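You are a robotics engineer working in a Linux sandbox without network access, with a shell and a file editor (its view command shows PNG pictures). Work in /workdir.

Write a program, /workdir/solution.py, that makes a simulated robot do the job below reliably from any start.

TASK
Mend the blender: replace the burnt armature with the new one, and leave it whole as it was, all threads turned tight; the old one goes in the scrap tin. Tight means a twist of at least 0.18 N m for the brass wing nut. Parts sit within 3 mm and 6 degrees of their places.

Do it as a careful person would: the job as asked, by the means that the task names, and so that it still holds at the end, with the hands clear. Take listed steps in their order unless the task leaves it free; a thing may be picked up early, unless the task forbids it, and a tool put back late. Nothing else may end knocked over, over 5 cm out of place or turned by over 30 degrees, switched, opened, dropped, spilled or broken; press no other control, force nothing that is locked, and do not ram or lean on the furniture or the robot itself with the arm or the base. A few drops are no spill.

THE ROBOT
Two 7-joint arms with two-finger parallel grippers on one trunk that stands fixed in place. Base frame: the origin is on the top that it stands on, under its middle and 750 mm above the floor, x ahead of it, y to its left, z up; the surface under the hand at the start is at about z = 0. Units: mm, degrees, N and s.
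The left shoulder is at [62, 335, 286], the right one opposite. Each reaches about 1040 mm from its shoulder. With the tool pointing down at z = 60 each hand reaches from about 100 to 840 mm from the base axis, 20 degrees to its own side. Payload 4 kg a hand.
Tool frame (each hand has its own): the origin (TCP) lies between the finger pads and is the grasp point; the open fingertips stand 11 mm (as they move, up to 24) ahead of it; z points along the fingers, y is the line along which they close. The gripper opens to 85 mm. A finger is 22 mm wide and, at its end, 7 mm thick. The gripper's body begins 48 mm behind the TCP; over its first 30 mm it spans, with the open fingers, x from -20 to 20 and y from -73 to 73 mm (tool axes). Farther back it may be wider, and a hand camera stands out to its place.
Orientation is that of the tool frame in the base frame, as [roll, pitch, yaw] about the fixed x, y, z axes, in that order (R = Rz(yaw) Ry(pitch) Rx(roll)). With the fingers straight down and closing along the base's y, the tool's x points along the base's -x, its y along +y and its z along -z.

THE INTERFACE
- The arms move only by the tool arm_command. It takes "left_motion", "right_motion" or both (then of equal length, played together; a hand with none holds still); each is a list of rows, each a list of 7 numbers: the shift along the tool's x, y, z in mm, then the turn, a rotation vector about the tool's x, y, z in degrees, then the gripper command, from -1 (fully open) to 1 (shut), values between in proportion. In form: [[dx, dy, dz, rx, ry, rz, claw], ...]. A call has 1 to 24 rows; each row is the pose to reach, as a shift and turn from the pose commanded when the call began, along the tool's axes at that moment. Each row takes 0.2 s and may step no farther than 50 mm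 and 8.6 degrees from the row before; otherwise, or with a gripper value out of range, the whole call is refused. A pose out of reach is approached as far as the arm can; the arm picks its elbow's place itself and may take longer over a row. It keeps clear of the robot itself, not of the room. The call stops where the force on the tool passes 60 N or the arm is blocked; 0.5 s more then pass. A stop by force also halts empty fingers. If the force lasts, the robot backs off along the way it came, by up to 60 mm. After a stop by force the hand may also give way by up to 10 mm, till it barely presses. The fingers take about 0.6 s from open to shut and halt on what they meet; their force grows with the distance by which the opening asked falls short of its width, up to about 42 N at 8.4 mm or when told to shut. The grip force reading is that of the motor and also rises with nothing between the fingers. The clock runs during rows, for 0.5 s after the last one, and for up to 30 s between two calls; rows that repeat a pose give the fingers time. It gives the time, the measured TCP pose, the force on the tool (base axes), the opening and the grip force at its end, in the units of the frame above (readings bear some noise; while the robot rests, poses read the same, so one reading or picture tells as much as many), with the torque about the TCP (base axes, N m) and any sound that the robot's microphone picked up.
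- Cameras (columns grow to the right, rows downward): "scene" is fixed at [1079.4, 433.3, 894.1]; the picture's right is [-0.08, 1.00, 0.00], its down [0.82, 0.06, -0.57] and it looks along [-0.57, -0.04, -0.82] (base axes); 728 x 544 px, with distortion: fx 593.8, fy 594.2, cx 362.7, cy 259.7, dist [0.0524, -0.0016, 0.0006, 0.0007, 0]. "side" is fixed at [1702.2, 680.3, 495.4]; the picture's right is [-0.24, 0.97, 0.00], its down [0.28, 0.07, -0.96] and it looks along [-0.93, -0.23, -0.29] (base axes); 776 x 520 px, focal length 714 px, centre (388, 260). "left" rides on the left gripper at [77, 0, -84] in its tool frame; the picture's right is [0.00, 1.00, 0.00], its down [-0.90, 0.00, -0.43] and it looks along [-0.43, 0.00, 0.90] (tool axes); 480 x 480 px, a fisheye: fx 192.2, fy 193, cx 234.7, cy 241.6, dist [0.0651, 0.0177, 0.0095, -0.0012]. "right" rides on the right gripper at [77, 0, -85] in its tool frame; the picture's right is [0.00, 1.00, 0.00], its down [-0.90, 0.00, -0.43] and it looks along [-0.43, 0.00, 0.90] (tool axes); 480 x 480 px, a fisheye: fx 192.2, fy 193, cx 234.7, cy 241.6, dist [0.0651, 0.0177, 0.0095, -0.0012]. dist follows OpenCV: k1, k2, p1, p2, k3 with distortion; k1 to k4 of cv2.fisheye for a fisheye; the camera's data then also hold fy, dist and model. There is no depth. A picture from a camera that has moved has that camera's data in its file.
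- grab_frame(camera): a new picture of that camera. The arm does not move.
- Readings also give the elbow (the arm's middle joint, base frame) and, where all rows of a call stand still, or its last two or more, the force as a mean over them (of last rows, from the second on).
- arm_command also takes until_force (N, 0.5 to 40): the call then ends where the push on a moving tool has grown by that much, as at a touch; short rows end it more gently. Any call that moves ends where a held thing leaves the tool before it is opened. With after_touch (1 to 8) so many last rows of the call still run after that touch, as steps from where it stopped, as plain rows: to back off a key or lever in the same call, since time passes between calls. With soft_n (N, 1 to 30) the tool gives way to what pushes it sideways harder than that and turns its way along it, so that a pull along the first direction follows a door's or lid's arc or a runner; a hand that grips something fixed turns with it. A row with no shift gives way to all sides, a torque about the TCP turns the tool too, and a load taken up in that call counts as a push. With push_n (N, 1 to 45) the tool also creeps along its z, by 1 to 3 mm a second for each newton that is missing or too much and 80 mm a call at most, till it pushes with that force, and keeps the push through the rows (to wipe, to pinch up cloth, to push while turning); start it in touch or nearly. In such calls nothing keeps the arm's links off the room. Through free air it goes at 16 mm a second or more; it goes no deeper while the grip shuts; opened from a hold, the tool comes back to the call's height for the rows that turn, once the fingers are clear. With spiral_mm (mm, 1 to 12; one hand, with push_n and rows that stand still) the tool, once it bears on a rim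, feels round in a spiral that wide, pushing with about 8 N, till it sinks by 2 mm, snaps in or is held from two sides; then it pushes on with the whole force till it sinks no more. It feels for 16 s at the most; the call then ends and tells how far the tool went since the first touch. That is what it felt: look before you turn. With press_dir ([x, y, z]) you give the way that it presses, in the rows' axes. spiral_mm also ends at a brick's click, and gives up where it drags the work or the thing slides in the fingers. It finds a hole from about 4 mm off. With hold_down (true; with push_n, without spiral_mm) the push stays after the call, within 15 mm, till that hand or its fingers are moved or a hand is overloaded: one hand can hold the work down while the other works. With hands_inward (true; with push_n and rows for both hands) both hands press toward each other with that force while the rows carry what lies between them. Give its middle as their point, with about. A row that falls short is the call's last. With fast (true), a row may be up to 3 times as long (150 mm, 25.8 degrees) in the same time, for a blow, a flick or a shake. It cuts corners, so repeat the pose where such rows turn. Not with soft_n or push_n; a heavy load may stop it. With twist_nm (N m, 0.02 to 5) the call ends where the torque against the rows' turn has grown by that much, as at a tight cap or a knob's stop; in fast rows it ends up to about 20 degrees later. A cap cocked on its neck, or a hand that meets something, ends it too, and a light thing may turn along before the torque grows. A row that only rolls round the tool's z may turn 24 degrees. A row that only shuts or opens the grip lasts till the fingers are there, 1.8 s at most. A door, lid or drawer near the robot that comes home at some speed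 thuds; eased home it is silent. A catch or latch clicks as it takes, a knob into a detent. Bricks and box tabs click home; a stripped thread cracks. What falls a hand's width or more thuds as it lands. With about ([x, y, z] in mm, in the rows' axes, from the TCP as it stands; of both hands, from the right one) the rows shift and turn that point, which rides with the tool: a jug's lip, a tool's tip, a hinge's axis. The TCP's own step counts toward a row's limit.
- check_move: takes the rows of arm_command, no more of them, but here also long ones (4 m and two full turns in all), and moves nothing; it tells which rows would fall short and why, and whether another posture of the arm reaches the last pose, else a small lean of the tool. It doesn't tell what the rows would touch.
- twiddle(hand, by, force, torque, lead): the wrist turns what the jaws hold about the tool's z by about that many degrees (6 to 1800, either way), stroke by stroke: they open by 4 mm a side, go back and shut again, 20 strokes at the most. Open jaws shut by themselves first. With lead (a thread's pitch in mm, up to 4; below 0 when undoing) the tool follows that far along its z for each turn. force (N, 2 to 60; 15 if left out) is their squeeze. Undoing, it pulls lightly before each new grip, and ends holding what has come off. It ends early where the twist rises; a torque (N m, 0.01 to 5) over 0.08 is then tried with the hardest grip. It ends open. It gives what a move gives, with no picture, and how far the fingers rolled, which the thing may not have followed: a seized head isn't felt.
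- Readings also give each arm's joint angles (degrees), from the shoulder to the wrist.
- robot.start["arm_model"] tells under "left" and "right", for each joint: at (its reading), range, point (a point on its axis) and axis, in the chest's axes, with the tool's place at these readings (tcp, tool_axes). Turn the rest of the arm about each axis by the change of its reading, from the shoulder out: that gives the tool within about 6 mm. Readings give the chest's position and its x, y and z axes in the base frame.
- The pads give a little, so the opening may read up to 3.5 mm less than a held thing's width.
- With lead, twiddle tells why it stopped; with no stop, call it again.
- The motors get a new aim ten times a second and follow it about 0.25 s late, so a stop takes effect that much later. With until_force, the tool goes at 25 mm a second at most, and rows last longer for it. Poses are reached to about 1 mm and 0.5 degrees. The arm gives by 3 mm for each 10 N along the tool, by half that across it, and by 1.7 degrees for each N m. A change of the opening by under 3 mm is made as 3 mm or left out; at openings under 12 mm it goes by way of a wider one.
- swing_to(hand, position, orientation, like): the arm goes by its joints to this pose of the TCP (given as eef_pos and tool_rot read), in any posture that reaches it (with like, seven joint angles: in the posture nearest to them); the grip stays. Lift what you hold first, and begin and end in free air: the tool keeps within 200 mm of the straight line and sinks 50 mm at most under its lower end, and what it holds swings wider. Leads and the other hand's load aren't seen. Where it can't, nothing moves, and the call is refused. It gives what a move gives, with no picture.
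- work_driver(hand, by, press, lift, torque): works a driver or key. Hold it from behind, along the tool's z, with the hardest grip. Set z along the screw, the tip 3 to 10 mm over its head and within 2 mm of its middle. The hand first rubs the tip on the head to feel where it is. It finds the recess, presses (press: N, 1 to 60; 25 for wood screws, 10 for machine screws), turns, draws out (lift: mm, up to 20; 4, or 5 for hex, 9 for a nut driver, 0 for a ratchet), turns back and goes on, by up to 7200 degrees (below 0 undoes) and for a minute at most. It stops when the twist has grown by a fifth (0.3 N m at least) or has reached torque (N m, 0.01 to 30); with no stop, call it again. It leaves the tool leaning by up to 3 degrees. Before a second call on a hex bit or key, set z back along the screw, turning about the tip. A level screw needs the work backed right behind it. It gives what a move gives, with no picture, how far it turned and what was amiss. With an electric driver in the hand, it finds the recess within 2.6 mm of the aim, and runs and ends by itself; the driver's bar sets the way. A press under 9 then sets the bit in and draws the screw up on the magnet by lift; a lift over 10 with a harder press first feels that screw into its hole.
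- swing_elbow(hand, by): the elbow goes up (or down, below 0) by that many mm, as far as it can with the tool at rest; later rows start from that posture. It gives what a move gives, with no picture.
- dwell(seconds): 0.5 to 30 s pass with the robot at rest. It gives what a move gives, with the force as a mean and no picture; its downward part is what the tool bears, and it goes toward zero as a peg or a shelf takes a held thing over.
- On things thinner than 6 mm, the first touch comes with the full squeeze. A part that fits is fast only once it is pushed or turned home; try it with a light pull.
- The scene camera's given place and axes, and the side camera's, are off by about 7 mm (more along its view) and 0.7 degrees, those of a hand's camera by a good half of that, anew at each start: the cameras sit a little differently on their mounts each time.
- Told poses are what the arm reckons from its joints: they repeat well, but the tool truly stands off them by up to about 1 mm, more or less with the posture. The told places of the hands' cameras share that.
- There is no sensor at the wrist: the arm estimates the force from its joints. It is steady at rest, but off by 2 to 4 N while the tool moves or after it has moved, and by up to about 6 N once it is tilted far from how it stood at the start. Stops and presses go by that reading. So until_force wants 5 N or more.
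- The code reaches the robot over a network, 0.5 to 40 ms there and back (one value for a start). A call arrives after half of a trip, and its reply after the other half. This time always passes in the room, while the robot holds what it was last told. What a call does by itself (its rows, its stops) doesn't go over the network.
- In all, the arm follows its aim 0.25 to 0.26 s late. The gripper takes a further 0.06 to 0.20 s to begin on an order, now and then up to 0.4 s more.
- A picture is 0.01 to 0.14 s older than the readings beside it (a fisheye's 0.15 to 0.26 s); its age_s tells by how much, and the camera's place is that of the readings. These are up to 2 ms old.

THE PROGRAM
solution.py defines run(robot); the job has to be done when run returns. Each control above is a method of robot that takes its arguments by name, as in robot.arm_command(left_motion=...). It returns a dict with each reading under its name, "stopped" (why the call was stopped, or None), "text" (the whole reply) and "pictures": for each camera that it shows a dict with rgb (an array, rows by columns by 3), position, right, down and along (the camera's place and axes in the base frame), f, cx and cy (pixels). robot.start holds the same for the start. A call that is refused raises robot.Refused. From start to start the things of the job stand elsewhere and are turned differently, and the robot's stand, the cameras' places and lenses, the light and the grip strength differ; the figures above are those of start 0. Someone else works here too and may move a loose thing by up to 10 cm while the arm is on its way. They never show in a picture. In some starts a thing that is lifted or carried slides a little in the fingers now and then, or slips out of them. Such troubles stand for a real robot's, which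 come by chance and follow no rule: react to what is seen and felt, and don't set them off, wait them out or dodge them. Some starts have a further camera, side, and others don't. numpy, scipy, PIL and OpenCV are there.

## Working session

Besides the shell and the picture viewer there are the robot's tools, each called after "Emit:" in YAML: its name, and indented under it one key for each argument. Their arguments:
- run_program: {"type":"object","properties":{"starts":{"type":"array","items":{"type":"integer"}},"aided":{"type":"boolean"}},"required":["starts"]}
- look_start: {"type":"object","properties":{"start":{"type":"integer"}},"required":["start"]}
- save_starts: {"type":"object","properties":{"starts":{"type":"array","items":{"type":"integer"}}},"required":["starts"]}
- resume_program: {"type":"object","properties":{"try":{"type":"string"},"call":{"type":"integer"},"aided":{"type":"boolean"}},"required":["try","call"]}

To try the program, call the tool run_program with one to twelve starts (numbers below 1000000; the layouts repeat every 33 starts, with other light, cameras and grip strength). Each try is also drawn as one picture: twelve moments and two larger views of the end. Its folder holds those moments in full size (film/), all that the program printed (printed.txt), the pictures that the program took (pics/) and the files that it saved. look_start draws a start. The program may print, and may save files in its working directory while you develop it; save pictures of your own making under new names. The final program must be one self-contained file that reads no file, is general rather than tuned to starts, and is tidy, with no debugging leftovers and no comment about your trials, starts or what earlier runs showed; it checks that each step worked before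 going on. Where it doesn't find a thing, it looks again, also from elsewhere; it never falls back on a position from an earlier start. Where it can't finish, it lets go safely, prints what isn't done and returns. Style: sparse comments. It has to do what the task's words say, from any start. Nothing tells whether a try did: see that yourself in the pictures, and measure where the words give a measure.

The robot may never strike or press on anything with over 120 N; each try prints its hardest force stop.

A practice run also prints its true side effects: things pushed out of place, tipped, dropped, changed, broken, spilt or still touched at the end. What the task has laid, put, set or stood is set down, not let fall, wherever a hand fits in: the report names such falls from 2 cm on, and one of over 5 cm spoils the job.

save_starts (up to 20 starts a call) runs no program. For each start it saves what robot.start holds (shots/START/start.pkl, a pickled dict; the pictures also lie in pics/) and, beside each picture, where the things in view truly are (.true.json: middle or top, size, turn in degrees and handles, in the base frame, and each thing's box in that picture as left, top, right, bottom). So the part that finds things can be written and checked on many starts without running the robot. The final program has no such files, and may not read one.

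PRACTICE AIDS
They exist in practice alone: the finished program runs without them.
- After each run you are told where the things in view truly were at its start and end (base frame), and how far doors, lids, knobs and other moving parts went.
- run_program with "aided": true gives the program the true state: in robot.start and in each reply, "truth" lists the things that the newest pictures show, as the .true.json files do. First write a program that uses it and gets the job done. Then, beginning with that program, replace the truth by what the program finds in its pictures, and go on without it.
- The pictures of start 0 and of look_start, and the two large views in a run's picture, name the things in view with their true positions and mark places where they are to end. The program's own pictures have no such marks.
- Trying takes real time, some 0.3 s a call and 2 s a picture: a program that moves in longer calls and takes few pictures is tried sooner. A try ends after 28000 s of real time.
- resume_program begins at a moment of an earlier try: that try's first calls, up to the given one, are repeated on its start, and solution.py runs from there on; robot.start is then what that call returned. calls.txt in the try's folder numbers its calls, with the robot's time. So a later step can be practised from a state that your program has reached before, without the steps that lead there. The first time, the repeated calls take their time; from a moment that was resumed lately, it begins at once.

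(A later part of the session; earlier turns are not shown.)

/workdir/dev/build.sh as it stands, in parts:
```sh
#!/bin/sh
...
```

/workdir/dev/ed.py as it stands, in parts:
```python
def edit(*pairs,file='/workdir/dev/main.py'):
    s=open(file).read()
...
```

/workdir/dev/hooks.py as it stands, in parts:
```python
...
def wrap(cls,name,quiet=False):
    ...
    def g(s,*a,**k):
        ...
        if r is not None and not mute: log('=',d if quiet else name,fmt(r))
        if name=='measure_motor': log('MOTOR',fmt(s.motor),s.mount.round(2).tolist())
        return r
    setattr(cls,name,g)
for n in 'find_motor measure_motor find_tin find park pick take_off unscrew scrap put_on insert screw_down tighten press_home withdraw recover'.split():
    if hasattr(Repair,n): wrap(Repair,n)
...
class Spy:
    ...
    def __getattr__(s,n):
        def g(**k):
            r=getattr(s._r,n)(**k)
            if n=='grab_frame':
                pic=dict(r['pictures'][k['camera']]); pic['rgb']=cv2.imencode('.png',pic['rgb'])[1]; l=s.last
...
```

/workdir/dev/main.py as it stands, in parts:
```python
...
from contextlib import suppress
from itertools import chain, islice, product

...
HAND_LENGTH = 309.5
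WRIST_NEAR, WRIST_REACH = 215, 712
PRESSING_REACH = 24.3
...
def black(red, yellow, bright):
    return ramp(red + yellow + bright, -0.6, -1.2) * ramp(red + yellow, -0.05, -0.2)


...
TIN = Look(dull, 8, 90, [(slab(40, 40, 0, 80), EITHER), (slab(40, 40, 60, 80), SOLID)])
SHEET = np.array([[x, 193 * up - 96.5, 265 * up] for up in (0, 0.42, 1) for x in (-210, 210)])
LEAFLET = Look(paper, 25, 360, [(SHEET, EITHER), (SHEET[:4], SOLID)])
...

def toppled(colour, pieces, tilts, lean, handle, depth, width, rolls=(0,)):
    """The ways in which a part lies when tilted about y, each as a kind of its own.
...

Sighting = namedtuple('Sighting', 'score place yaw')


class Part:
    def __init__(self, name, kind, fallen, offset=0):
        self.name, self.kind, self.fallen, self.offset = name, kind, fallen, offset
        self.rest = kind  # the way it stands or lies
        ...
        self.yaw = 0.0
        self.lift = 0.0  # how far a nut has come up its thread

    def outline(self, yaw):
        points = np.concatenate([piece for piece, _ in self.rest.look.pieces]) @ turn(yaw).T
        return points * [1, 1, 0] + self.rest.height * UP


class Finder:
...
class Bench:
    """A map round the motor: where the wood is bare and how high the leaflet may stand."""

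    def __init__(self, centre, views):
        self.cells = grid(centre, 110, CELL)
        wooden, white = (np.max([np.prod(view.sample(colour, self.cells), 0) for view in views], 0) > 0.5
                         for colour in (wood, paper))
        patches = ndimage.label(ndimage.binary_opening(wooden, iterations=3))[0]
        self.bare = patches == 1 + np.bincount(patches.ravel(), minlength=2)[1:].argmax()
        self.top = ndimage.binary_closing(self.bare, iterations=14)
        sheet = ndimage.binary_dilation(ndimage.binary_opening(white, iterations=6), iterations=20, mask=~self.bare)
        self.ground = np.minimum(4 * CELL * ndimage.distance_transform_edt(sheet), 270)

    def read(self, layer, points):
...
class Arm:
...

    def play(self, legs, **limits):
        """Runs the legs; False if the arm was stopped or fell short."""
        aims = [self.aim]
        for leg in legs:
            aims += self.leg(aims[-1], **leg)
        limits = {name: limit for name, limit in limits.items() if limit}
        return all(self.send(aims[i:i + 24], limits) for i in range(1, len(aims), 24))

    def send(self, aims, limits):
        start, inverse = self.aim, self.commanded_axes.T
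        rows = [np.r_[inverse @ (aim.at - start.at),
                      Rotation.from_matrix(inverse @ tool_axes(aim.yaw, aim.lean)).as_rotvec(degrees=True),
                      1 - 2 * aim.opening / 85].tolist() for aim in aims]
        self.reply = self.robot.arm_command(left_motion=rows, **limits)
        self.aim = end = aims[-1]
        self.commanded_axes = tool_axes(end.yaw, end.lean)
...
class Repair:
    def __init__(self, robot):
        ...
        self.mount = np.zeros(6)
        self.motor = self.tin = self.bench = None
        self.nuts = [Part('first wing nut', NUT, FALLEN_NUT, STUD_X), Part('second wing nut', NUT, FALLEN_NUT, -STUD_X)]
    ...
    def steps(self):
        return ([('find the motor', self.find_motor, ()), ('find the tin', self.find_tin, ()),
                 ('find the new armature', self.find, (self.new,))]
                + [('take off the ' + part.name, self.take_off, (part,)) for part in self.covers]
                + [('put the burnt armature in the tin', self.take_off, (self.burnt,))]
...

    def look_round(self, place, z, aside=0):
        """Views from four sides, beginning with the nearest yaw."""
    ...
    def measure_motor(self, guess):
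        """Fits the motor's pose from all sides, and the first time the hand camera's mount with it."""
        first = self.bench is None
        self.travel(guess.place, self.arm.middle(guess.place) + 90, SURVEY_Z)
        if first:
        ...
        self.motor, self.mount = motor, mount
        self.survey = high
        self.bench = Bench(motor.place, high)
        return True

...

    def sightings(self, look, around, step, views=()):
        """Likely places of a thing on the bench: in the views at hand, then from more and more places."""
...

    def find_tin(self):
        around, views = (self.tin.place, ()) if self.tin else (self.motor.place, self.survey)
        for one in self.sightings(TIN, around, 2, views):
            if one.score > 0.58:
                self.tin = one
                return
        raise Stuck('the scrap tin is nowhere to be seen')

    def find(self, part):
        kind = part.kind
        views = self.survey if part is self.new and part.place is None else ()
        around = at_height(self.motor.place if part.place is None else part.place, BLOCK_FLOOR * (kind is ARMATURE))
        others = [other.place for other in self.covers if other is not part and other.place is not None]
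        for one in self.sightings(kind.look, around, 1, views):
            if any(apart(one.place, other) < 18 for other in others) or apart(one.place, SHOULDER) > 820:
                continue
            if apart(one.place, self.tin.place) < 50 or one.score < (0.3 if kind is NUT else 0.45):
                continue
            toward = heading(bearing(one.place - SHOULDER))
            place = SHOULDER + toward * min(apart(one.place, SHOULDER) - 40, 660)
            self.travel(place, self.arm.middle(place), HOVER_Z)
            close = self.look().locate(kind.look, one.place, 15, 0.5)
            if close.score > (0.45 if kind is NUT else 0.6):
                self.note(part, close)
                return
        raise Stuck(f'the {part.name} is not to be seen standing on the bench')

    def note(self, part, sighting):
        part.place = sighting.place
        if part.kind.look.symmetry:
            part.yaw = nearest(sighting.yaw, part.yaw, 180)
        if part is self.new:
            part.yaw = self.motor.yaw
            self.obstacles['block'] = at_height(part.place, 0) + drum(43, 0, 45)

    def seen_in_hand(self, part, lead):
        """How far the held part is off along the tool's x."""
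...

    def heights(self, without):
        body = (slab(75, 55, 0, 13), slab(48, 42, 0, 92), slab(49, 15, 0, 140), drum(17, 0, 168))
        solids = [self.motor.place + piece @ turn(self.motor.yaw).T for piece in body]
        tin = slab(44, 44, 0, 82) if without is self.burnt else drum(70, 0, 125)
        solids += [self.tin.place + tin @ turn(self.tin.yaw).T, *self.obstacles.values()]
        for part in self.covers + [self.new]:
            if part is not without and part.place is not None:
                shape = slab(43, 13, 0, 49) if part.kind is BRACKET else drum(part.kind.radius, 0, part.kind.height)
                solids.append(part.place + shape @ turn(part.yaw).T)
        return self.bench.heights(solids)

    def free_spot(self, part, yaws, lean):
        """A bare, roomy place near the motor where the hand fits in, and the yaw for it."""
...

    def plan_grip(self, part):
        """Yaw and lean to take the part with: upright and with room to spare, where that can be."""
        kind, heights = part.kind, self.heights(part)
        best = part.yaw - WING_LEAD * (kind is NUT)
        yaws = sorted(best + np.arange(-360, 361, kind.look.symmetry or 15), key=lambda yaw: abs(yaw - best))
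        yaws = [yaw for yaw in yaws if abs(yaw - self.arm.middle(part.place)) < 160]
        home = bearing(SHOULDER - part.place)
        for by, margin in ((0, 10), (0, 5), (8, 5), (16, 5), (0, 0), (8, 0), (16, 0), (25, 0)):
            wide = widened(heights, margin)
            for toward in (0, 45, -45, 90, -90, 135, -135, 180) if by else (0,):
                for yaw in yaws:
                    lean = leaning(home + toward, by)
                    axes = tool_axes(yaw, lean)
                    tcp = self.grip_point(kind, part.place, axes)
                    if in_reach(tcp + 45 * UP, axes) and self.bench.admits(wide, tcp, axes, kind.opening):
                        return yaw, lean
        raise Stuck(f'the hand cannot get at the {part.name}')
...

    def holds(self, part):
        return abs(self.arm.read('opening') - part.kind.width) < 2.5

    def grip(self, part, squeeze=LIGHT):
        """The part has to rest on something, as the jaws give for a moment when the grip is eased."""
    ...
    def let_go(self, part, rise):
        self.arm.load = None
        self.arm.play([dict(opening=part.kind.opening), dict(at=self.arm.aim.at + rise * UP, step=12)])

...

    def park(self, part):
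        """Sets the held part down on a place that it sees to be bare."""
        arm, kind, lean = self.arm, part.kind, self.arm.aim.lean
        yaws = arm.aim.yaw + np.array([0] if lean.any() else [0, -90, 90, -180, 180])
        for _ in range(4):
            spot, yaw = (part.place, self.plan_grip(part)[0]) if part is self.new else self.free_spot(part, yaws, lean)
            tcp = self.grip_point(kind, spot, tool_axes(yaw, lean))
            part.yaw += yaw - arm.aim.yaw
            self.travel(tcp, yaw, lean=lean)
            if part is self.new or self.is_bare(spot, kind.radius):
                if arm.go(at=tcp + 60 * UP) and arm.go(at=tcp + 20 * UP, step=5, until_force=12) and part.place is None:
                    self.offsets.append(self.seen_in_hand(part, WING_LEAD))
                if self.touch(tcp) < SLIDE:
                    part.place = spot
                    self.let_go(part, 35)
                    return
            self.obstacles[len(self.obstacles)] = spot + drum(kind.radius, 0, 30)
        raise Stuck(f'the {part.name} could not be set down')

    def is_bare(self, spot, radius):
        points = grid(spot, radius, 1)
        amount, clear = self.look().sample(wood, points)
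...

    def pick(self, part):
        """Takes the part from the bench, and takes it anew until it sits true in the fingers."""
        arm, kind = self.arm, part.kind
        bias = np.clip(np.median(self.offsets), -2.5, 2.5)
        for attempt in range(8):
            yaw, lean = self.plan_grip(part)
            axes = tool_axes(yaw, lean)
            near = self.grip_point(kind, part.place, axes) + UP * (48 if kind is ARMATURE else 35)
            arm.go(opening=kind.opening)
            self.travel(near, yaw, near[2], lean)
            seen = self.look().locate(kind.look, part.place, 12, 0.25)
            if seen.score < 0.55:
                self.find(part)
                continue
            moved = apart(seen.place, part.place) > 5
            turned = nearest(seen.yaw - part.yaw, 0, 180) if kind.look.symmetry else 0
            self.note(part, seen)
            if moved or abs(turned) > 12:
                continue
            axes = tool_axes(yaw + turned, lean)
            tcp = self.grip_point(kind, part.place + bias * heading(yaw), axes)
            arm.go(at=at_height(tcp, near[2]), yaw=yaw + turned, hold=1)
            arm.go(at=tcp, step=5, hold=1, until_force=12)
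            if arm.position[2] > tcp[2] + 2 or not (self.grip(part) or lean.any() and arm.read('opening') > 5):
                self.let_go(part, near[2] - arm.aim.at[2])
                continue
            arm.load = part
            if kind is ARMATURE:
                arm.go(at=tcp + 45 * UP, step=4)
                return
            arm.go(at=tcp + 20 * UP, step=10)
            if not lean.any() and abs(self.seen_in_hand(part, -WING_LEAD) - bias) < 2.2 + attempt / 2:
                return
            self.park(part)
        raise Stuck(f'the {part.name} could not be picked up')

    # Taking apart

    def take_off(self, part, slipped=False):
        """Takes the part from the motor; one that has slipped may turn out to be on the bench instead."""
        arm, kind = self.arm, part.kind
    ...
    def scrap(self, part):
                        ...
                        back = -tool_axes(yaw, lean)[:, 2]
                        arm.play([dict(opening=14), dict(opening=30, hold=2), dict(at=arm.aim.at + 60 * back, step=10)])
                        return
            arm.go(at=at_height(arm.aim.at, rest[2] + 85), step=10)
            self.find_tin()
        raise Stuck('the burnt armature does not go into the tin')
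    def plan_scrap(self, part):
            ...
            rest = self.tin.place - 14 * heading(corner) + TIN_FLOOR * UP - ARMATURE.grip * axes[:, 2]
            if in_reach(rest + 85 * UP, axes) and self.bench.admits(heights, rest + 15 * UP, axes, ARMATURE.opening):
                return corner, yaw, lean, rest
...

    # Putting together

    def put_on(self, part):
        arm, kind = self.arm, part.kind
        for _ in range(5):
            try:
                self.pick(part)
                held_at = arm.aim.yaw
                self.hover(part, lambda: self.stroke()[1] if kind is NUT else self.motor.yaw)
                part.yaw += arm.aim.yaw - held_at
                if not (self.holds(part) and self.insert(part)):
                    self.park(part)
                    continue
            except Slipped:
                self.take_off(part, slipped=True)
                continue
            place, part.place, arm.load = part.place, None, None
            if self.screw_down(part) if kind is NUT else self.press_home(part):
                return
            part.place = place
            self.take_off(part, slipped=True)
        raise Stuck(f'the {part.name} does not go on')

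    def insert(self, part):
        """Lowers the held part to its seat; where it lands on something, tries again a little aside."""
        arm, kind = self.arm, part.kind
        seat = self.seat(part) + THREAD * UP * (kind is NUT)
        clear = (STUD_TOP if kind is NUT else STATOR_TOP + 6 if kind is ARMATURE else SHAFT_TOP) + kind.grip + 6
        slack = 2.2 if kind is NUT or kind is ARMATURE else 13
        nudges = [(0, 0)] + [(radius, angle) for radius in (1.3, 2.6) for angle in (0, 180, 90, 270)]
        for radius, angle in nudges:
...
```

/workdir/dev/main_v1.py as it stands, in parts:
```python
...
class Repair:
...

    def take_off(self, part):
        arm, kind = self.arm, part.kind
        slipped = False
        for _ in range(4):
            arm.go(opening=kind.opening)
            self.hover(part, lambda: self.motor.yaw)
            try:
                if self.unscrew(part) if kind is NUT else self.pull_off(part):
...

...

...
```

```bash
cd /workdir/dev && cat > /tmp/e.py <<'E'
import sys; sys.path.insert(0,'/workdir/dev')
from ed import *
s=open('/workdir/dev/main.py').read()
for n in 'COUPLER SLINGER NUT BRACKET FAN ARMATURE'.split(): s=s.replace('FALLEN_'+n,n+'_RESTS')
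s=s.replace('kind, fallen, offset','kind, rests, offset').replace('self.fallen','self.rests').replace('toppled(','rests_of(')
open('/workdir/dev/main.py','w').write(s)
edit(("ramp(red + yellow, -0.05, -0.2)\n","ramp(red + yellow, -0.05, -0.2) * (1 - blue(red, yellow, bright))\n"),
("""        self.burnt, self.new = (Part(age + ' armature', ARMATURE, ARMATURE_RESTS) for age in ('burnt', 'new'))
""","""        self.burnt = Part('burnt armature', ARMATURE, ARMATURE_RESTS)
        self.new = Part('new armature', ARMATURE, [ARMATURE, *ARMATURE_RESTS])
"""),
("self.motor = self.tin = self.bench = None","self.motor = self.tin = self.block = self.bench = self.survey = None"),
("('find the new armature', self.find, (self.new,))","('find the new armature', self.find_spare, ())"),
("how high the leaflet may stand","how high the leaflet stands"),
("""        wooden, white = (np.max([np.prod(view.sample(colour, self.cells), 0) for view in views], 0) > 0.5
                         for colour in (wood, paper))
""","""        wooden = np.max([np.prod(view.sample(wood, self.cells), 0) for view in views], 0) > 0.5
"""),
("""        self.top = ndimage.binary_closing(self.bare, iterations=14)
        sheet = ndimage.binary_dilation(ndimage.binary_opening(white, iterations=6), iterations=20, mask=~self.bare)
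        self.ground = np.minimum(4 * CELL * ndimage.distance_transform_edt(sheet), 270)
""","""        self.top = ndimage.binary_dilation(ndimage.binary_closing(self.bare, iterations=14), iterations=8)
        leaflet = best(views.match(LEAFLET, centre + 290 * heading(yaw + 90), yaw + np.arange(-20, 21, 10), 130, 10)
                       for yaw in range(0, 360, 45))
        for reach in (50, 15):
            leaflet = views.match(LEAFLET, leaflet.place, leaflet.yaw + np.arange(-12, 13, 2), reach, reach / 8)
        x, y, _ = np.moveaxis((self.cells - leaflet.place) @ turn(leaflet.yaw), -1, 0)
        self.ground = np.interp(y, (-100, 100), (0, 280)) * (abs(x) < 215) * (y < 105) * (leaflet.score > 0.55)
"""),
("""Sighting = namedtuple('Sighting', 'score place yaw')
""","""Sighting = namedtuple('Sighting', 'score place yaw')


def best(sightings):
    return max(sightings, key=lambda one: one.score)
"""),
("""        first = self.bench is None
""","""        first = self.bench is None
"""),
("        self.survey = high\n        self.bench = Bench(motor.place, high)\n","        self.survey, self.bench = high, Bench(motor.place, high)\n"))
func('admits','''
    def clearance(self, heights, tcp, axes, opening):
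        points = tcp + underside(opening) @ axes.T
        below = self.read(heights, points)
        return np.min(points[:, 2] - below - 3 * (below > 1))
''')
func('search','''
    def search(self, looks, centre, reach, step):
        """Likely places over a wide area, best first."""
        found, distinct = [], []
        for look, tile in product(looks, grid(centre, round(reach / 80), 80).reshape(-1, 3)):
            rough = self.match(look, tile, range(0, look.symmetry or 1, 15), 42, 2 * step)
            if rough.score > 0.15:
                found.append(self.match(look, rough.place, rough.yaw + np.array([-5, 0, 5]), 6 * step, step))
        for one in sorted(found, key=lambda one: -one.score):
            if one.score > 0.25 and all(apart(one.place, other.place) > 20 for other in distinct):
                distinct.append(one)
        return distinct
''')
func('look_round','''
    def look_from(self, place, yaw, z):
        """A view from height z, or from as much higher as the things around demand."""
        if self.bench:
            heights = widened(self.heights(), 15)
            while self.bench.clearance(heights, self.above(place, z), tool_axes(yaw), self.arm.aim.opening) < 4:
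                z += 5
        self.travel(self.above(place, z), yaw, z)
        return self.look()

    def look_round(self, place, z, aside=0):
        """Views from four sides, beginning with the nearest yaw."""
        middle = self.arm.middle(place)
        first = nearest(self.motor.yaw, middle + 135, 90)
        yaws = np.clip(first - np.arange(4) * 90, middle - 142, middle + 142)
        return Views(self.look_from(place - aside * heading(yaw), yaw, z)
                     for yaw in (yaws if self.arm.aim.yaw > middle else yaws[::-1]))

    def mask(self, views, sought):
        for view, solid in product(views, self.solids(sought)):
            view.hide(solid)
''')
func('sightings','''
    def sightings(self, sought, looks, around, step, survey=()):
        """Likely places of a thing on the bench: in the survey, then from more and more places."""
        def views():
            yield from survey
            for side in (None, 0, 180, 90, 270):
                place = around if side is None else self.motor.place + 170 * heading(self.motor.yaw + side)
                yaw = self.arm.middle(place)
                view = self.look_from(place + 60 * heading(yaw), yaw, max(self.carry_height(), 240))
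                self.mask([view], sought)
                yield view

        tried = []
        for count, view in enumerate(views()):
            found = view.search(looks, around, 400 if survey or count else 240, step)
            for one in islice((one for one in found if self.bench.read(self.bench.top, one.place)), 3):
                if all(apart(one.place, other) > 15 for other in tried):
                    tried.append(one.place)
                    yield one

    def from_plate(self, place):
        return np.max(np.abs((place - self.motor.place) @ turn(self.motor.yaw))[:2] - (75, 55))
''')
func('find_tin','''
    def find_tin(self):
        around, survey = (self.tin.place, ()) if self.tin else (self.motor.place, [self.survey])
        self.obstacles.pop('tin', None)
        for one in self.sightings(None, [TIN], around, 2, survey):
            if one.score > 0.58 and self.from_plate(one.place) > 0:
                self.tin = one
                self.obstacles['tin'] = one.place + slab(44, 44, 0, 82) @ turn(one.yaw).T
                return
        raise Stuck('the scrap tin is nowhere to be seen')

    def find_spare(self):
        around = self.motor.place + BLOCK_FLOOR * UP
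        for one in self.sightings(self.new, [ARMATURE.look], around, 1, [self.survey]):
            if one.score > 0.45 and self.from_plate(one.place) > 0 and apart(one.place, SHOULDER) < 820:
                yaw = self.arm.middle(one.place)
                close = self.look_from(one.place + 40 * heading(yaw), yaw, HOVER_Z).locate(ARMATURE.look, one.place, 15, 0.5)
                if close.score > 0.6:
                    return self.note(self.new, close)
        raise Stuck('the new armature is nowhere to be seen')
''')
func('find','''
    def find(self, part):
        """Finds where a stray part is and how it rests."""
        kind, z = part.kind, 48 + max(2 * part.kind.radius, part.kind.height)
        self.arm.go(at=self.above(self.arm.aim.at, max(self.arm.aim.at[2], HOVER_Z), self.arm.aim.lean))
        self.arm.go(opening=85)
        for one in self.sightings(part, [rest.look for rest in part.rests], at_height(part.place, 0), 1):
            if apart(one.place, SHOULDER) > 850:
                continue
            views = self.look_round(one.place, z, 0.3 * z)
            self.mask(views, part)
            floors = (0, 8) if self.from_plate(one.place) < 12 else (0,)
            guesses = [(rest, floor) for rest in part.rests for floor in ((BLOCK_FLOOR,) if rest is ARMATURE else floors)]
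            seen = [views.locate(rest.look, at_height(one.place, floor), z / 4, 0.5) for rest, floor in guesses]
            rest, one = guesses[np.argmax([one.score for one in seen])][0], best(seen)
            if one.score > (0.33 if kind is NUT or kind is ARMATURE else 0.42):
                part.rest = rest if rest.tilt else kind
                return self.note(part, one if rest.tilt else one._replace(yaw=one.yaw + 90))
        raise Stuck(f'the {part.name} is nowhere to be seen')
''')
func('note','''
    def note(self, part, sighting):
        part.place = sighting.place
        if part.rest.look.symmetry:
            part.yaw = nearest(sighting.yaw, part.yaw, part.rest.look.symmetry)
        if part.rest is ARMATURE:
            part.yaw, self.block = self.motor.yaw, part.place
            self.obstacles['block'] = at_height(part.place, 0) + drum(43, 0, 25)
''')
edit(("""    def heights(self, without):
        body = (slab(75, 55, 0, 13), slab(48, 42, 0, 92), slab(49, 15, 0, 140), drum(17, 0, 168))
        solids = [self.motor.place + piece @ turn(self.motor.yaw).T for piece in body]
        tin = slab(44, 44, 0, 82) if without is self.burnt else drum(70, 0, 125)
        solids += [self.tin.place + tin @ turn(self.tin.yaw).T, *self.obstacles.values()]
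        for part in self.covers + [self.new]:
            if part is not without and part.place is not None:
                shape = slab(43, 13, 0, 49) if part.kind is BRACKET else drum(part.kind.radius, 0, part.kind.height)
                solids.append(part.place + shape @ turn(part.yaw).T)
        return self.bench.heights(solids)
""","""    def solids(self, without):
        body = (slab(48, 42, 30, 92), slab(49, 15, 84, 140), drum(17, 140, 168))
        parts = [part for part in self.covers + [self.new] if part is not without and part.place is not None]
        return ([self.motor.place + piece @ turn(self.motor.yaw).T for piece in body] + list(self.obstacles.values())
                + [part.place + part.outline(part.yaw) for part in parts])

    def heights(self, without=None, plate=13):
        return self.bench.heights(self.solids(without) + [self.motor.place + slab(75, 55, 0, plate) @ turn(self.motor.yaw).T])
"""))
func('outline','''
    def outline(self, yaw):
        points = np.concatenate([piece for piece, _ in self.rest.look.pieces]) @ turn(yaw).T * [1.1, 1.1, 0]
        return np.r_[points, points + self.rest.height * UP]
''')
func('free_spot','''
    def free_spot(self, part, options):
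        """A bare, roomy place near the motor, and the pose to set the part down in.

        Each option lists poses that all have to fit, as yaw and lean: to set it down, then to take it again.
        """
        arm, cells, heights = self.arm, self.bench.cells, self.heights(part)
        free = self.bench.bare & (heights < 1)
        room = ndimage.distance_transform_edt(free) * CELL - part.rest.radius
        stretch = apart(cells, SHOULDER)
        merit = np.minimum(room, 40) - 0.1 * apart(cells, self.motor.place) - 0.2 * np.maximum(stretch - 600, 0)
        usable = (room > 8) & (stretch < 690) & (stretch > 280)
        spots = cells[usable][np.argsort(-merit[usable])][::3]
        for margin in (15, 5):
            wide = widened(heights, margin)
            for spot, poses in product(spots, options):
                yaw, lean = poses[0]
                if (abs(yaw - arm.middle(spot)) < 112
                        and self.bench.read(free, spot + part.outline(part.yaw + yaw - arm.aim.yaw)).all()
                        and all(self.fits(part.rest, spot, *pose, wide) for pose in poses)):
                    return spot, yaw, lean
        raise Stuck(f'there is no room on the bench for the {part.name}')

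    def fits(self, rest, place, yaw, lean, heights):
        axes = tool_axes(yaw, lean)
        tcp = self.grip_point(rest, place, axes)
        return (abs(yaw - self.arm.middle(place)) < 160 and in_reach(tcp + 45 * UP, axes)
                and self.bench.clearance(heights, tcp, axes, rest.opening) > -1
                and (not lean.any() or self.arm.reaches(self.route(tcp, yaw, lean))))
''')
func('plan_grip','''
    def plan_grip(self, part):
        """Yaw and lean to take the part with: upright and with room to spare, where that can be."""
        rest = part.rest
        wanted = part.yaw - WING_LEAD * (rest is NUT)
        yaws = wanted + np.array(sorted(range(-720, 721, 180 if rest.look.symmetry else 15), key=abs))
        home = bearing(SHOULDER - part.place)
        for plate in (13, 0):
            heights = self.heights(part, plate)
            for by, margin in ((0, 10), (0, 5), (8, 5), (16, 5), (0, 0), (8, 0), (16, 0), (25, 0), (35, 0)):
                wide = widened(heights, margin)
                for toward, yaw in product((0, 45, -45, 90, -90, 135, -135, 180) if by else (0,), yaws):
                    if self.fits(rest, part.place, yaw, leaning(home + toward, by), wide):
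                        return yaw, leaning(home + toward, by)
        raise Stuck(f'the hand cannot get at the {part.name}')
''')
func('travel','''
    def route(self, end, yaw, lean):
        """The legs that lead up, across over everything on the bench and down to the end."""
        start = self.arm.aim
        height = max(self.carry_height(), end[2])
        for aim in [start, *self.arm.leg(start, at=end, yaw=yaw, lean=lean)] if self.bench else ():
            spare = self.bench.clearance(self.bench.canopy, at_height(aim.at, 0), tool_axes(aim.yaw, aim.lean), aim.opening)
            height = max(height, self.carry_height() - HOVER_Z - spare)
        return [dict(at=self.above(start.at, max(height, start.at[2]), start.lean)),
                dict(at=self.above(end, height, lean), yaw=yaw, lean=lean), dict(at=end)]

    def travel(self, place, yaw, z=None, lean=UPRIGHT):
        arm = self.arm
        end = at_height(place, self.carry_height() if z is None else z)
        on_the_spot = np.allclose(arm.aim.at, end) and np.array_equal(lean, arm.aim.lean) and not arm.adrift
        if on_the_spot and self.route(end, yaw, lean)[1]['at'][2] <= end[2] + 10 and arm.go(yaw=yaw, spin=22.5):
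            return
        for _ in range(2):
            if arm.play(self.route(end, yaw, lean)):
                return
            if arm.reply['stopped']:
                arm.go(hold=2)
                break
            arm.raise_elbow()
            arm.settle()
        raise Stuck('the arm does not get through')
''')
func('above','''
    def above(point, z, lean=UPRIGHT):
        """The point at height z, shifted toward or away from the shoulder as far as the reach demands."""
        point = at_height(point, z)
        for _ in range(40):
            if not in_reach(point, tool_axes(0, lean)):
                point = point + np.sign(apart(point, SHOULDER) - 300) * 5 * heading(bearing(SHOULDER - point))
        return point
''')
edit(("* (leaflet.score > 0.55)\n","* (leaflet.score > 0.55)\n        self.canopy = widened(self.ground, 25)\n"))
func('holds','''
    def holds(self, part):
        return abs(self.arm.read('opening') - part.kind.width) < 2.5 and self.arm.read('grasp_force') > 4
''')
edit(("dict(opening=part.kind.opening)","dict(opening=part.rest.opening)"))
func('park','''
    def park(self, part):
        """Sets the held part down on a place that it sees to be bare, the new armature in its block."""
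        arm, kind = self.arm, part.kind
        options = [[(arm.aim.yaw + spin - back, UPRIGHT) for back in (0, 2 * WING_LEAD * (kind is NUT))]
                   for spin in (0, -90, 90, -180, 180)]
        for _ in range(4):
            spot, yaw = (self.block, self.arm.middle(self.block)) if part is self.new else self.free_spot(part, options)[:2]
            tcp = spot + kind.grip * UP
            part.yaw += yaw - arm.aim.yaw
            self.travel(tcp, yaw)
            if part is self.new or self.is_bare(spot, kind.radius):
                if arm.go(at=tcp + 60 * UP) and arm.go(at=tcp + 20 * UP, step=5, until_force=12) and part.place is None:
                    self.offsets.append(self.seen_in_hand(part, WING_LEAD))
                if self.touch(tcp) < SLIDE:
                    part.place = spot
                    self.let_go(part, 35)
                    return
            self.obstacles[len(self.obstacles)] = spot + drum(kind.radius, 0, 30)
        raise Stuck(f'the {part.name} could not be set down')
''')
func('pick','''
    def pick(self, part):
        """Takes the part from the bench, and takes it anew until it sits true in the fingers."""
        arm, kind = self.arm, part.kind
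        bias = np.clip(np.median([offset for offset in self.offsets if np.isfinite(offset)] or 0), -2.5, 2.5)
        for attempt in range(8):
            if arm.load:
                return
            yaw, lean = self.plan_grip(part)
            near = part.place[2] + kind.grip + (48 if kind is ARMATURE else 35)
            arm.go(opening=kind.opening)
            self.travel(self.grip_point(kind, part.place, tool_axes(yaw, lean)), yaw, near, lean)
            seen = self.look().locate(kind.look, part.place, 12, 0.25)
            if seen.score < 0.55 or lean.any():
                self.stand_up(part)
                continue
            moved = apart(seen.place, part.place) > 5
            turned = nearest(seen.yaw - part.yaw, 0, 180) if kind.look.symmetry else 0
            self.note(part, seen)
            if moved or abs(turned) > 12:
                continue
            tcp = part.place + bias * heading(yaw) + kind.grip * UP
            arm.go(at=at_height(tcp, near), yaw=yaw + turned, hold=1)
            arm.go(at=tcp, step=5, hold=1, until_force=12)
            if arm.position[2] > tcp[2] + 2 or not self.grip(part):
                self.let_go(part, near - arm.aim.at[2])
                continue
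            arm.load = part
            if kind is ARMATURE:
                arm.go(at=tcp + 45 * UP, step=4)
                return
            arm.go(at=tcp + 20 * UP, step=10)
            if abs(self.seen_in_hand(part, -WING_LEAD) - bias) < 2.2 + attempt / 2:
                return
            self.park(part)
        raise Stuck(f'the {part.name} could not be picked up')

    # Stray parts

    def retrieve(self, part):
        """Gets back a part that has left the fingers: from the motor into the hand, or else onto its foot."""
        fell = self.arm.position
        self.arm.go(opening=part.rest.opening, hold=5)
        if apart(fell, self.seat(part)) < 30 and self.lift_off(part):
            return True
        if part is self.burnt and apart(fell, self.tin.place) < 150 and self.is_scrapped():
            return True
        self.travel(self.motor.place, self.motor.yaw, 260)
        self.check_motor()
        part.place = fell
        self.stand_up(part)
        return True

    def stand_up(self, part):
        """Finds the part, and moves and turns it grip by grip until the hand can take it upright.

        An armature cannot stand on the bench: it is stood in the motor and taken from there.
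        """
        for _ in range(8):
            self.find(part)
            rest = part.rest
            if not rest.tilt and self.from_plate(part.place) > min(rest.radius, 24) and not self.plan_grip(part)[1].any():
                return
            if rest is ARMATURE:
                break
            yaw = nearest(part.yaw, self.arm.middle(part.place), 180 if rest.tilt == -180 else 360)
            pose = yaw, leaning(yaw, rest.lean)
            turning = rest.tilt and self.fits(rest, part.place, *pose, widened(self.heights(part), 5))
            if not self.seize(part, *(pose if turning else self.plan_grip(part))):
                continue
            if turning and part.kind is ARMATURE:
                if self.stand_in_motor(part) and self.lift_off(part):
                    return
                break
            self.lay_down(part, turning)
        raise Stuck(f'the {part.name} could not be stood up')

    def seize(self, part, yaw, lean):
        arm, rest = self.arm, part.rest
        tcp = self.grip_point(rest, part.place, tool_axes(yaw, lean))
        arm.go(opening=rest.opening)
        self.travel(tcp, yaw, tcp[2] + 45, lean)
        arm.settle()
        arm.go(at=tcp, step=4, hold=1, until_force=12)
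        arm.go(opening=0)
        if arm.position[2] > tcp[2] + 10 or arm.read('opening') < 2.5:
            self.let_go(part, 45)
            return False
        arm.load = part
        part.foot = (part.place + turn(part.yaw) @ rest.foot - arm.position) @ arm.axes
        arm.go(at=arm.aim.at + 45 * UP, step=6)
        return True

    def lay_down(self, part, turning):
        """Sets a seized part down in the open: turned toward upright, or else handy for the grip that turns it."""
        arm, rest = self.arm, part.rest
        options = []
        for yaw in arm.middle(self.motor.place) + np.array([0, -30, 30, -60, 60, -90, 90, -120, 120]):
            again = nearest(part.yaw + yaw - arm.aim.yaw, arm.middle(self.motor.place), 360) if rest.tilt else yaw
            options.append([(yaw, leaning(yaw, min(rest.lean - rest.tilt, MAX_LEAN)))] if turning else
                           [(yaw, turn(yaw - arm.aim.yaw) @ arm.aim.lean), (again, leaning(again, rest.lean))])
        if turning:
            part.rest = rest = rest._replace(grip=0)
        spot, yaw, lean = self.free_spot(part, options)
        tcp = self.grip_point(rest._replace(grip=0), spot, tool_axes(yaw, lean))
        self.travel(tcp, yaw, tcp[2] + 65, lean)
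        self.touch(tcp)
        part.place = spot
        self.let_go(part, 45)

    def stand_in_motor(self, part):
        yaw = nearest(self.motor.yaw + 90, self.arm.middle(self.motor.place), 180)
        lean = leaning(yaw, part.rest.lean - part.rest.tilt)
        seat = self.on_motor(0, 0, ARMATURE.seat) - tool_axes(yaw, lean) @ part.foot
        self.travel(seat, yaw, lean=lean)
        if not self.insert(part, seat):
            return False
        self.let_go(part, 90)
        return True
''')
func('take_off','''
    def take_off(self, part):
        get = self.lift_off
        for _ in range(6):
            try:
                if get(part):
                    if self.arm.load:
                        self.scrap(part) if part is self.burnt else self.park(part)
                    return
            except Slipped:
                get = self.retrieve
        raise Stuck(f'the {part.name} does not come off')

    def lift_off(self, part):
        arm, part.rest = self.arm, part.kind
        arm.go(opening=part.kind.opening)
        self.hover(part, lambda: self.motor.yaw)
        if not (self.unscrew(part) if part.kind is NUT else self.pull_off(part)):
            self.let_go(part, HOVER_Z - arm.aim.at[2])
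            return False
        arm.load = part
        arm.go(at=at_height(arm.aim.at, self.carry_height()), step=7)
        return True
''')
func('put_on','''
    def put_on(self, part):
        arm, kind, astray = self.arm, part.kind, False
        for _ in range(6):
            try:
                if astray:
                    self.retrieve(part)
                self.pick(part)
                held_at = arm.aim.yaw
                self.hover(part, lambda: self.stroke()[1] if kind is NUT else self.motor.yaw)
                part.yaw += arm.aim.yaw - held_at
                astray = self.holds(part) and self.insert(part, self.seat(part))
                if not astray:
                    self.park(part)
                    continue
                part.place = arm.load = None
                if self.screw_down(part) if kind is NUT else self.press_home(part):
                    return
            except Slipped:
                astray = True
        raise Stuck(f'the {part.name} does not go on')
''')
edit(("    def insert(self, part):","    def insert(self, part, seat):"),
("""        seat = self.seat(part) + THREAD * UP * (kind is NUT)
        clear = (STUD_TOP if kind is NUT else STATOR_TOP + 6 if kind is ARMATURE else SHAFT_TOP) + kind.grip + 6
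        slack = 2.2 if kind is NUT or kind is ARMATURE else 13
""","""        top, slack = (STUD_TOP, 2.2) if kind is NUT else (STATOR_TOP + 6, 5) if kind is ARMATURE else (SHAFT_TOP, 13)
        clear = seat[2] + top - kind.seat + 6
        seat = seat + THREAD * UP * (kind is NUT)
"""),
("self.bench.admits(heights, rest + 15 * UP, axes, ARMATURE.opening):","self.bench.clearance(heights, rest, axes, ARMATURE.opening) > -15:"),
("""step=10)])
                        return
""","""step=10)])
                        self.is_scrapped()
                        return
"""),
("""    # Putting together
""","""    def is_scrapped(self):
        self.obstacles['scrap'] = self.tin.place + drum(70, 100, 125)
        yaw = self.arm.middle(self.tin.place)
        view = self.look_from(self.tin.place + 85 * heading(yaw), yaw, HOVER_Z)
        return view.locate(SCRAP, self.tin.place, 30, 1).score > 0.3

    # Putting together
"""),
("""SHEET = np""","""SCRAP = Look(black, 6, 0, [(drum(18, 35, 45), SOLID)])
SHEET = np"""),
("""its thread

""","""its thread
        self.foot = None  # in the tool frame, while it is held askew

"""),
("""    def play(self, legs, **limits):
        \"\"\"Runs the legs; False if the arm was stopped or fell short.\"\"\"
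        aims = [self.aim]
        for leg in legs:
            aims += self.leg(aims[-1], **leg)
        limits = {name: limit for name, limit in limits.items() if limit}
        return all(self.send(aims[i:i + 24], limits) for i in range(1, len(aims), 24))

    def send(self, aims, limits):
        start, inverse = self.aim, self.commanded_axes.T
        rows = [np.r_[inverse @ (aim.at - start.at),
                      Rotation.from_matrix(inverse @ tool_axes(aim.yaw, aim.lean)).as_rotvec(degrees=True),
                      1 - 2 * aim.opening / 85].tolist() for aim in aims]
        self.reply = self.robot.arm_command(left_motion=rows, **limits)
""","""    def path(self, legs):
        aims = [self.aim]
        for leg in legs:
            aims += self.leg(aims[-1], **leg)
        return aims[1:]

    def rows(self, aims):
        inverse = self.commanded_axes.T
        return [np.r_[inverse @ (aim.at - self.aim.at),
                      Rotation.from_matrix(inverse @ tool_axes(aim.yaw, aim.lean)).as_rotvec(degrees=True),
                      1 - 2 * aim.opening / 85].tolist() for aim in aims]

    def reaches(self, legs):
        aims = self.path([dict(leg, step=150, spin=30) for leg in legs])
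        return 'fall short' not in self.robot.check_move(left_motion=self.rows(aims))['text']

    def play(self, legs, **limits):
        \"\"\"Runs the legs; False if the arm was stopped or fell short.\"\"\"
        aims = self.path(legs)
        limits = {name: limit for name, limit in limits.items() if limit}
        return all(self.send(aims[i:i + 24], limits) for i in range(0, len(aims), 24))

    def send(self, aims, limits):
        start = self.aim
        self.reply = self.robot.arm_command(left_motion=self.rows(aims), **limits)
"""),
("import chain, islice","import islice"))
edit(("press_home withdraw recover'","press_home withdraw retrieve stand_up seize lay_down stand_in_motor lift_off find_spare is_scrapped'"),
("            if n=='grab_frame':","            if n=='check_move': log('? check',r['text'][:150]); CALLS.append(dict(r))\n            elif n=='grab_frame':"),
("""        if name=='measure_motor'""","""        if name=='find': log('FOUND',a[0].name,a[0].rest.tilt,a[0].place,'%.0f'%a[0].yaw,'TRUE',[(t['centre'],t['tilt']) for t in REC[-1]['truth'] or [] if a[0].name.split()[-1] in t['name'] and apart(np.array(t['centre']),a[0].place)<70])
        if name=='measure_motor'"""),file='/workdir/dev/hooks.py')
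E
python /tmp/e.py; grep -n "admits" main.py; cat > t35.py <<'E'
from t31 import *
import time
E=[]
for d,(high,mount,t) in S.items():
    V=Views(view(r,mount) for r in high); c=np.array([595,494,0.]); t0=time.time()
    B=Bench(c,V); T={u['name']:np.array(u.get('centre',u.get('top'))) for r in high for u in r['truth']}
    a=[o for o in V.search([TIN],c,400,2) if B.read(B.top,o.place)]; b=[o for o in V.search([ARMATURE.look],c+10*UP,400,1) if B.read(B.top,o.place)]
    P=at_height(t['centre'],0)+np.array([[x,y,0] for x in (-208,208) for y in (-90,90)])@turn(t['yaw']).T
    E.append([a[0].score,apart(a[0].place,np.array([771,657,0])),a[1].score if a[1:] else 0,b[0].score,apart(b[0].place,T['new armature']),b[1].score if b[1:] else 0,*B.read(widened(B.ground,5),P),time.time()-t0])
print(np.percentile(E,[0,5,50,95,100],axis=0))
E
python t35.py; python - <<'E'
import pickle,glob,numpy as np
# closest wrist distance vs joint 4
from scipy.spatial.transform import Rotation
X=[]
for d in glob.glob('/workdir/runs/020_start10[0-3]'):
    for c in pickle.load(open(d+'/rec.pkl','rb'))[1]:
        R=Rotation.from_euler('xyz',c['left_tool_rot'],degrees=True).as_matrix()
        X.append([np.linalg.norm(np.array(c['left_eef_pos'])-309.5*R[:,2]-[60,330,286]),*c['left_joint angles']])
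X=np.array(X); X=X[X[:,0].argsort()]; np.set_printoptions(precision=0,suppress=True); print(X[[0,10,50,200,800,-1]])
E
```

```text
[[  0.84   1.     0.54   0.56   0.     0.37  11.46 264.19   9.14   0.     6.01]
 [  0.84   1.     0.55   0.62   1.     0.38  14.35 265.93  10.47 262.     6.11]
 [  0.87   1.     0.57   0.71   1.41   0.47  19.98 272.91  21.83 271.14   7.24]
 [  0.89   3.28   0.6    0.8    3.16   0.55  35.82 280.    37.71 280.     8.44]
 [  0.89   4.12   0.6    0.8    5.     0.57  41.9  280.    46.4  280.     8.82]]
[[306.  13.  11.  26. 134.  -9.  36. -25.]
 [320.  66. -12.  68. 132.  14.  52. -16.]
 [389.  55.  16.  69. 120. -19.  56.  24.]
 [469.  16.  38.  17. 103. -16.  42.  55.]
 [583.   5.  47.  44.  77. -33.  68.  -4.]
 [671. -16.  36.   8.  49.  -5.  95. -87.]]
```

```bash
cd /workdir/dev && cat > /tmp/e.py <<'E'
import sys; sys.path.insert(0,'/workdir/dev')
from ed import *
edit(("= 215, 712","= 255, 712"))
func('is_scrapped','''
    def is_scrapped(self):
        yaw = self.arm.middle(self.tin.place)
        view = self.look_from(self.tin.place + 85 * heading(yaw), yaw, HOVER_Z)
        if view.locate(SCRAP, self.tin.place, 30, 1).score < 0.3:
            return False
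        self.obstacles['scrap'] = self.tin.place + drum(70, 100, 125)
        return True
''')
E
python /tmp/e.py; cat > x3.py <<'E'

import zlib
RNG=[None]; DONE=set()
def drop(s,part):
    arm,kind=s.arm,part.kind; DONE.add(part.name)
    if RNG[0] is None: RNG[0]=np.random.default_rng(zlib.crc32(s.robot.start['pictures']['left']['rgb'].tobytes()))
    rng=RNG[0]
    m=arm.middle(s.motor.place); keep=part.rest; part.rest=kind._replace(radius=30)
    spot,yaw,_=s.free_spot(part,[[(m+a,UPRIGHT)] for a in rng.uniform(-80,80,3)]); part.rest=keep
    if rng.random()<0.3 and kind is not ARMATURE: spot=s.on_motor(-95,rng.uniform(-40,20),0)
    toward=m+rng.uniform(-70,70)
    by=rng.uniform(10,25) if kind is ARMATURE else 20 if kind is BRACKET else rng.uniform(35,60)
    lean=leaning(toward,by); z=kind.grip+rng.uniform(15,70)*(0.2 if kind is ARMATURE else 1); H=widened(s.heights(part),15)
    while s.bench.clearance(H,at_height(spot,z),tool_axes(yaw,lean),kind.opening+10)<5: z+=5
    s.travel(spot,yaw,z,lean)
    arm.load=None; arm.go(opening=kind.opening+10); arm.go(at=arm.aim.at+60*UP); log('DROP',part.name,'%.0f %.0f'%(by,z),spot)
    raise Slipped('dropped')
_park,_scrap,_hover=Repair.park,Repair.scrap,Repair.hover
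Repair.park=lambda s,p:_park(s,p) if p.name in DONE else drop(s,p)
Repair.scrap=lambda s,p:_scrap(s,p) if p.name in DONE else drop(s,p)
Repair.hover=lambda s,p,y:_hover(s,p,y) if p is not s.new or p.name in DONE else drop(s,p)
_steps=Repair.steps
def guard(s,f,a):
    try: f(*a); log('RESULT ok',a[0].name)
    except (Stuck,Slipped,s.robot.Refused) as e:
        log('RESULT FAILED',a[0].name,repr(e)); builtins.print('FAILED',e); s.withdraw(); s.arm.go(lean=UPRIGHT)
Repair.steps=lambda s:_steps(s)[:3]+[(n,guard,(s,f,a)) for n,f,a in _steps(s)[3:11]]
E
./build.sh x3.py
```

```text
(no output)
```

Emit:
run_program:
  starts: [0,1,2,3]
  aided: true

```text
start 0: the program ran to its end; ended at 1233 s after 897 calls; force stops 1, the hardest at 60 N; side effects: mixer slinger on the floor; picture: runs/021_start0/film.png
truly, at the start (base frame, mm): new armature middle [430.0, 277.0, 78.0], turned 80.0 degrees; cream cooling fan middle [595.0, 494.0, 106.0], turned 45.0 degrees; top bracket middle [595.0, 494.0, 108.0], turned 45.0 degrees; red water slinger middle [595.0, 494.0, 138.0], turned 45.0 degrees; black jar coupler middle [595.0, 494.0, 155.0], turned 45.0 degrees; brass wing nut middle [571.0, 470.0, 132.0], turned 45.0 degrees; brass wing nut middle [619.0, 518.0, 132.0], turned 45.0 degrees; burnt armature middle [595.0, 494.0, 90.0], turned 45.0 degrees; mixer tray top [771.0, 657.0, 4.0], turned 45.0 degrees; blender leaflet middle [331.0, 659.0, 133.0], turned 37.0 degrees; blender motor frame middle [595.0, 494.0, 69.0], turned 45.0 degrees; wooden armature block middle [430.0, 277.0, 12.0], turned 80.0 degrees
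truly, at the end (base frame, mm): 
FAILED the water slinger is nowhere to be seen
FAILED the arm does not get through
FAILED the hand cannot get at the burnt armature
FAILED the hand cannot get at the new armature
The blender is mended.

start 1: the program ran to its end; ended at 1990 s after 1296 calls; force stops 0; side effects: none; picture: runs/021_start1/film.png
truly, at the start (base frame, mm): new armature middle [322.0, 375.0, 78.0], turned 33.0 degrees; cream cooling fan middle [595.0, 494.0, 106.0], turned 45.0 degrees; top bracket middle [595.0, 494.0, 108.0], turned 45.0 degrees; red water slinger middle [595.0, 494.0, 138.0], turned 45.0 degrees; black jar coupler middle [595.0, 494.0, 155.0], turned 45.0 degrees; brass wing nut middle [571.0, 470.0, 132.0], turned 45.0 degrees; brass wing nut middle [619.0, 518.0, 132.0], turned 45.0 degrees; burnt armature middle [595.0, 494.0, 90.0], turned 45.0 degrees; mixer tray top [771.0, 657.0, 4.0], turned 45.0 degrees; blender leaflet middle [417.0, 726.0, 133.0], turned 42.0 degrees
truly, at the end (base frame, mm): new armature middle [461.0, 310.0, 20.0], turned 13.0 degrees; cream cooling fan middle [455.0, 405.0, 12.0], turned 94.0 degrees; top bracket middle [545.0, 314.0, 24.0], turned -43.0 degrees; red water slinger middle [527.0, 543.0, 5.0], turned -40.0 degrees; black jar coupler middle [637.0, 374.0, 12.0], turned 61.0 degrees; brass wing nut middle [498.0, 402.0, 8.0], turned -78.0 degrees; brass wing nut middle [452.0, 493.0, 8.0], turned -33.0 degrees; burnt armature middle [535.0, 686.0, 35.0], turned 3.0 degrees; mixer tray top [773.0, 658.0, 4.0], turned 44.0 degrees; wooden armature block middle [322.0, 375.0, 12.0], turned 33.0 degrees; blender motor frame middle [595.0, 494.0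, 69.0], turned 45.0 degrees; blender leaflet middle [408.0, 735.0, 133.0], turned 44.0 degrees
FAILED the cooling fan could not be stood up
FAILED the burnt armature could not be stood up
FAILED the hand cannot get at the new armature
The blender is mended.

start 2: the program ran to its end; ended at 1941 s after 1272 calls; force stops 0; side effects: none; picture: runs/021_start2/film.png
truly, at the start (base frame, mm): new armature middle [550.0, 286.0, 78.0], turned 78.0 degrees; cream cooling fan middle [595.0, 494.0, 106.0], turned 45.0 degrees; top bracket middle [595.0, 494.0, 108.0], turned 45.0 degrees; red water slinger middle [595.0, 494.0, 138.0], turned 45.0 degrees; black jar coupler middle [595.0, 494.0, 155.0], turned 45.0 degrees; brass wing nut middle [571.0, 470.0, 132.0], turned 45.0 degrees; brass wing nut middle [619.0, 518.0, 132.0], turned 45.0 degrees; burnt armature middle [595.0, 494.0, 90.0], turned 45.0 degrees; mixer tray top [771.0, 657.0, 4.0], turned 45.0 degrees; blender motor frame middle [595.0, 494.0, 69.0], turned 45.0 degrees; wooden armature block middle [550.0, 286.0, 12.0], turned 78.0 degrees; blender leaflet middle [440.0, 801.0, 133.0], turned 58.0 degrees
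truly, at the end (base frame, mm): new armature middle [689.0, 735.0, 20.0], turned 154.0 degrees; cream cooling fan middle [672.0, 602.0, 10.0], turned 50.0 degrees; top bracket middle [414.0, 472.0, 24.0], turned 167.0 degrees; red water slinger middle [507.0, 682.0, 5.0], turned -143.0 degrees; black jar coupler middle [652.0, 384.0, 12.0], turned -88.0 degrees; brass wing nut middle [532.0, 475.0, 14.0], turned 162.0 degrees; brass wing nut middle [488.0, 417.0, 6.0], turned -46.0 degrees; burnt armature middle [551.0, 286.0, 78.0], turned 29.0 degrees; mixer tray top [771.0, 657.0, 4.0], turned 45.0 degrees; wooden armature block middle [551.0, 286.0, 12.0], turned 78.0 degrees; blender motor frame middle [595.0, 494.0, 69.0], turned 45.0 degrees
FAILED the hand cannot get at the first wing nut
FAILED the second wing nut could not be stood up
FAILED the burnt armature could not be stood up
FAILED the new armature could not be stood up
The blender is mended.

start 3: the program ran to its end; ended at 1695 s after 903 calls; force stops 0; side effects: none; picture: runs/021_start3/film.png
truly, at the start (base frame, mm): new armature middle [417.0, 331.0, 78.0], turned 9.0 degrees; cream cooling fan middle [595.0, 494.0, 106.0], turned 45.0 degrees; top bracket middle [595.0, 494.0, 108.0], turned 45.0 degrees; red water slinger middle [595.0, 494.0, 138.0], turned 45.0 degrees; black jar coupler middle [595.0, 494.0, 155.0], turned 45.0 degrees; brass wing nut middle [571.0, 470.0, 132.0], turned 45.0 degrees; brass wing nut middle [619.0, 518.0, 132.0], turned 45.0 degrees; burnt armature middle [595.0, 494.0, 90.0], turned 45.0 degrees; mixer tray top [771.0, 657.0, 4.0], turned 45.0 degrees; blender leaflet middle [426.0, 771.0, 133.0], turned 44.0 degrees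; blender motor frame middle [595.0, 494.0, 69.0], turned 45.0 degrees; wooden armature block middle [417.0, 331.0, 12.0], turned 9.0 degrees
truly, at the end (base frame, mm): new armature middle [502.0, 691.0, 20.0], turned 128.0 degrees; cream cooling fan middle [426.0, 463.0, 10.0], turned -62.0 degrees; top bracket middle [554.0, 316.0, 24.0], turned 167.0 degrees; red water slinger middle [471.0, 528.0, 5.0], turned -138.0 degrees; black jar coupler middle [559.0, 559.0, 12.0], turned 153.0 degrees; brass wing nut middle [648.0, 381.0, 8.0], turned -62.0 degrees; brass wing nut middle [485.0, 413.0, 6.0], turned 168.0 degrees; burnt armature middle [271.0, 319.0, 20.0], turned -81.0 degrees; mixer tray top [771.0, 657.0, 4.0], turned 45.0 degrees; wooden armature block middle [407.0, 333.0, 12.0], turned 11.0 degrees; blender motor frame middle [595.0, 494.0, 69.0], turned 45.0 degrees
FAILED the second wing nut could not be stood up
FAILED the arm does not get through
FAILED the hand cannot get at the burnt armature
FAILED the new armature could not be stood up
The blender is mended.
```

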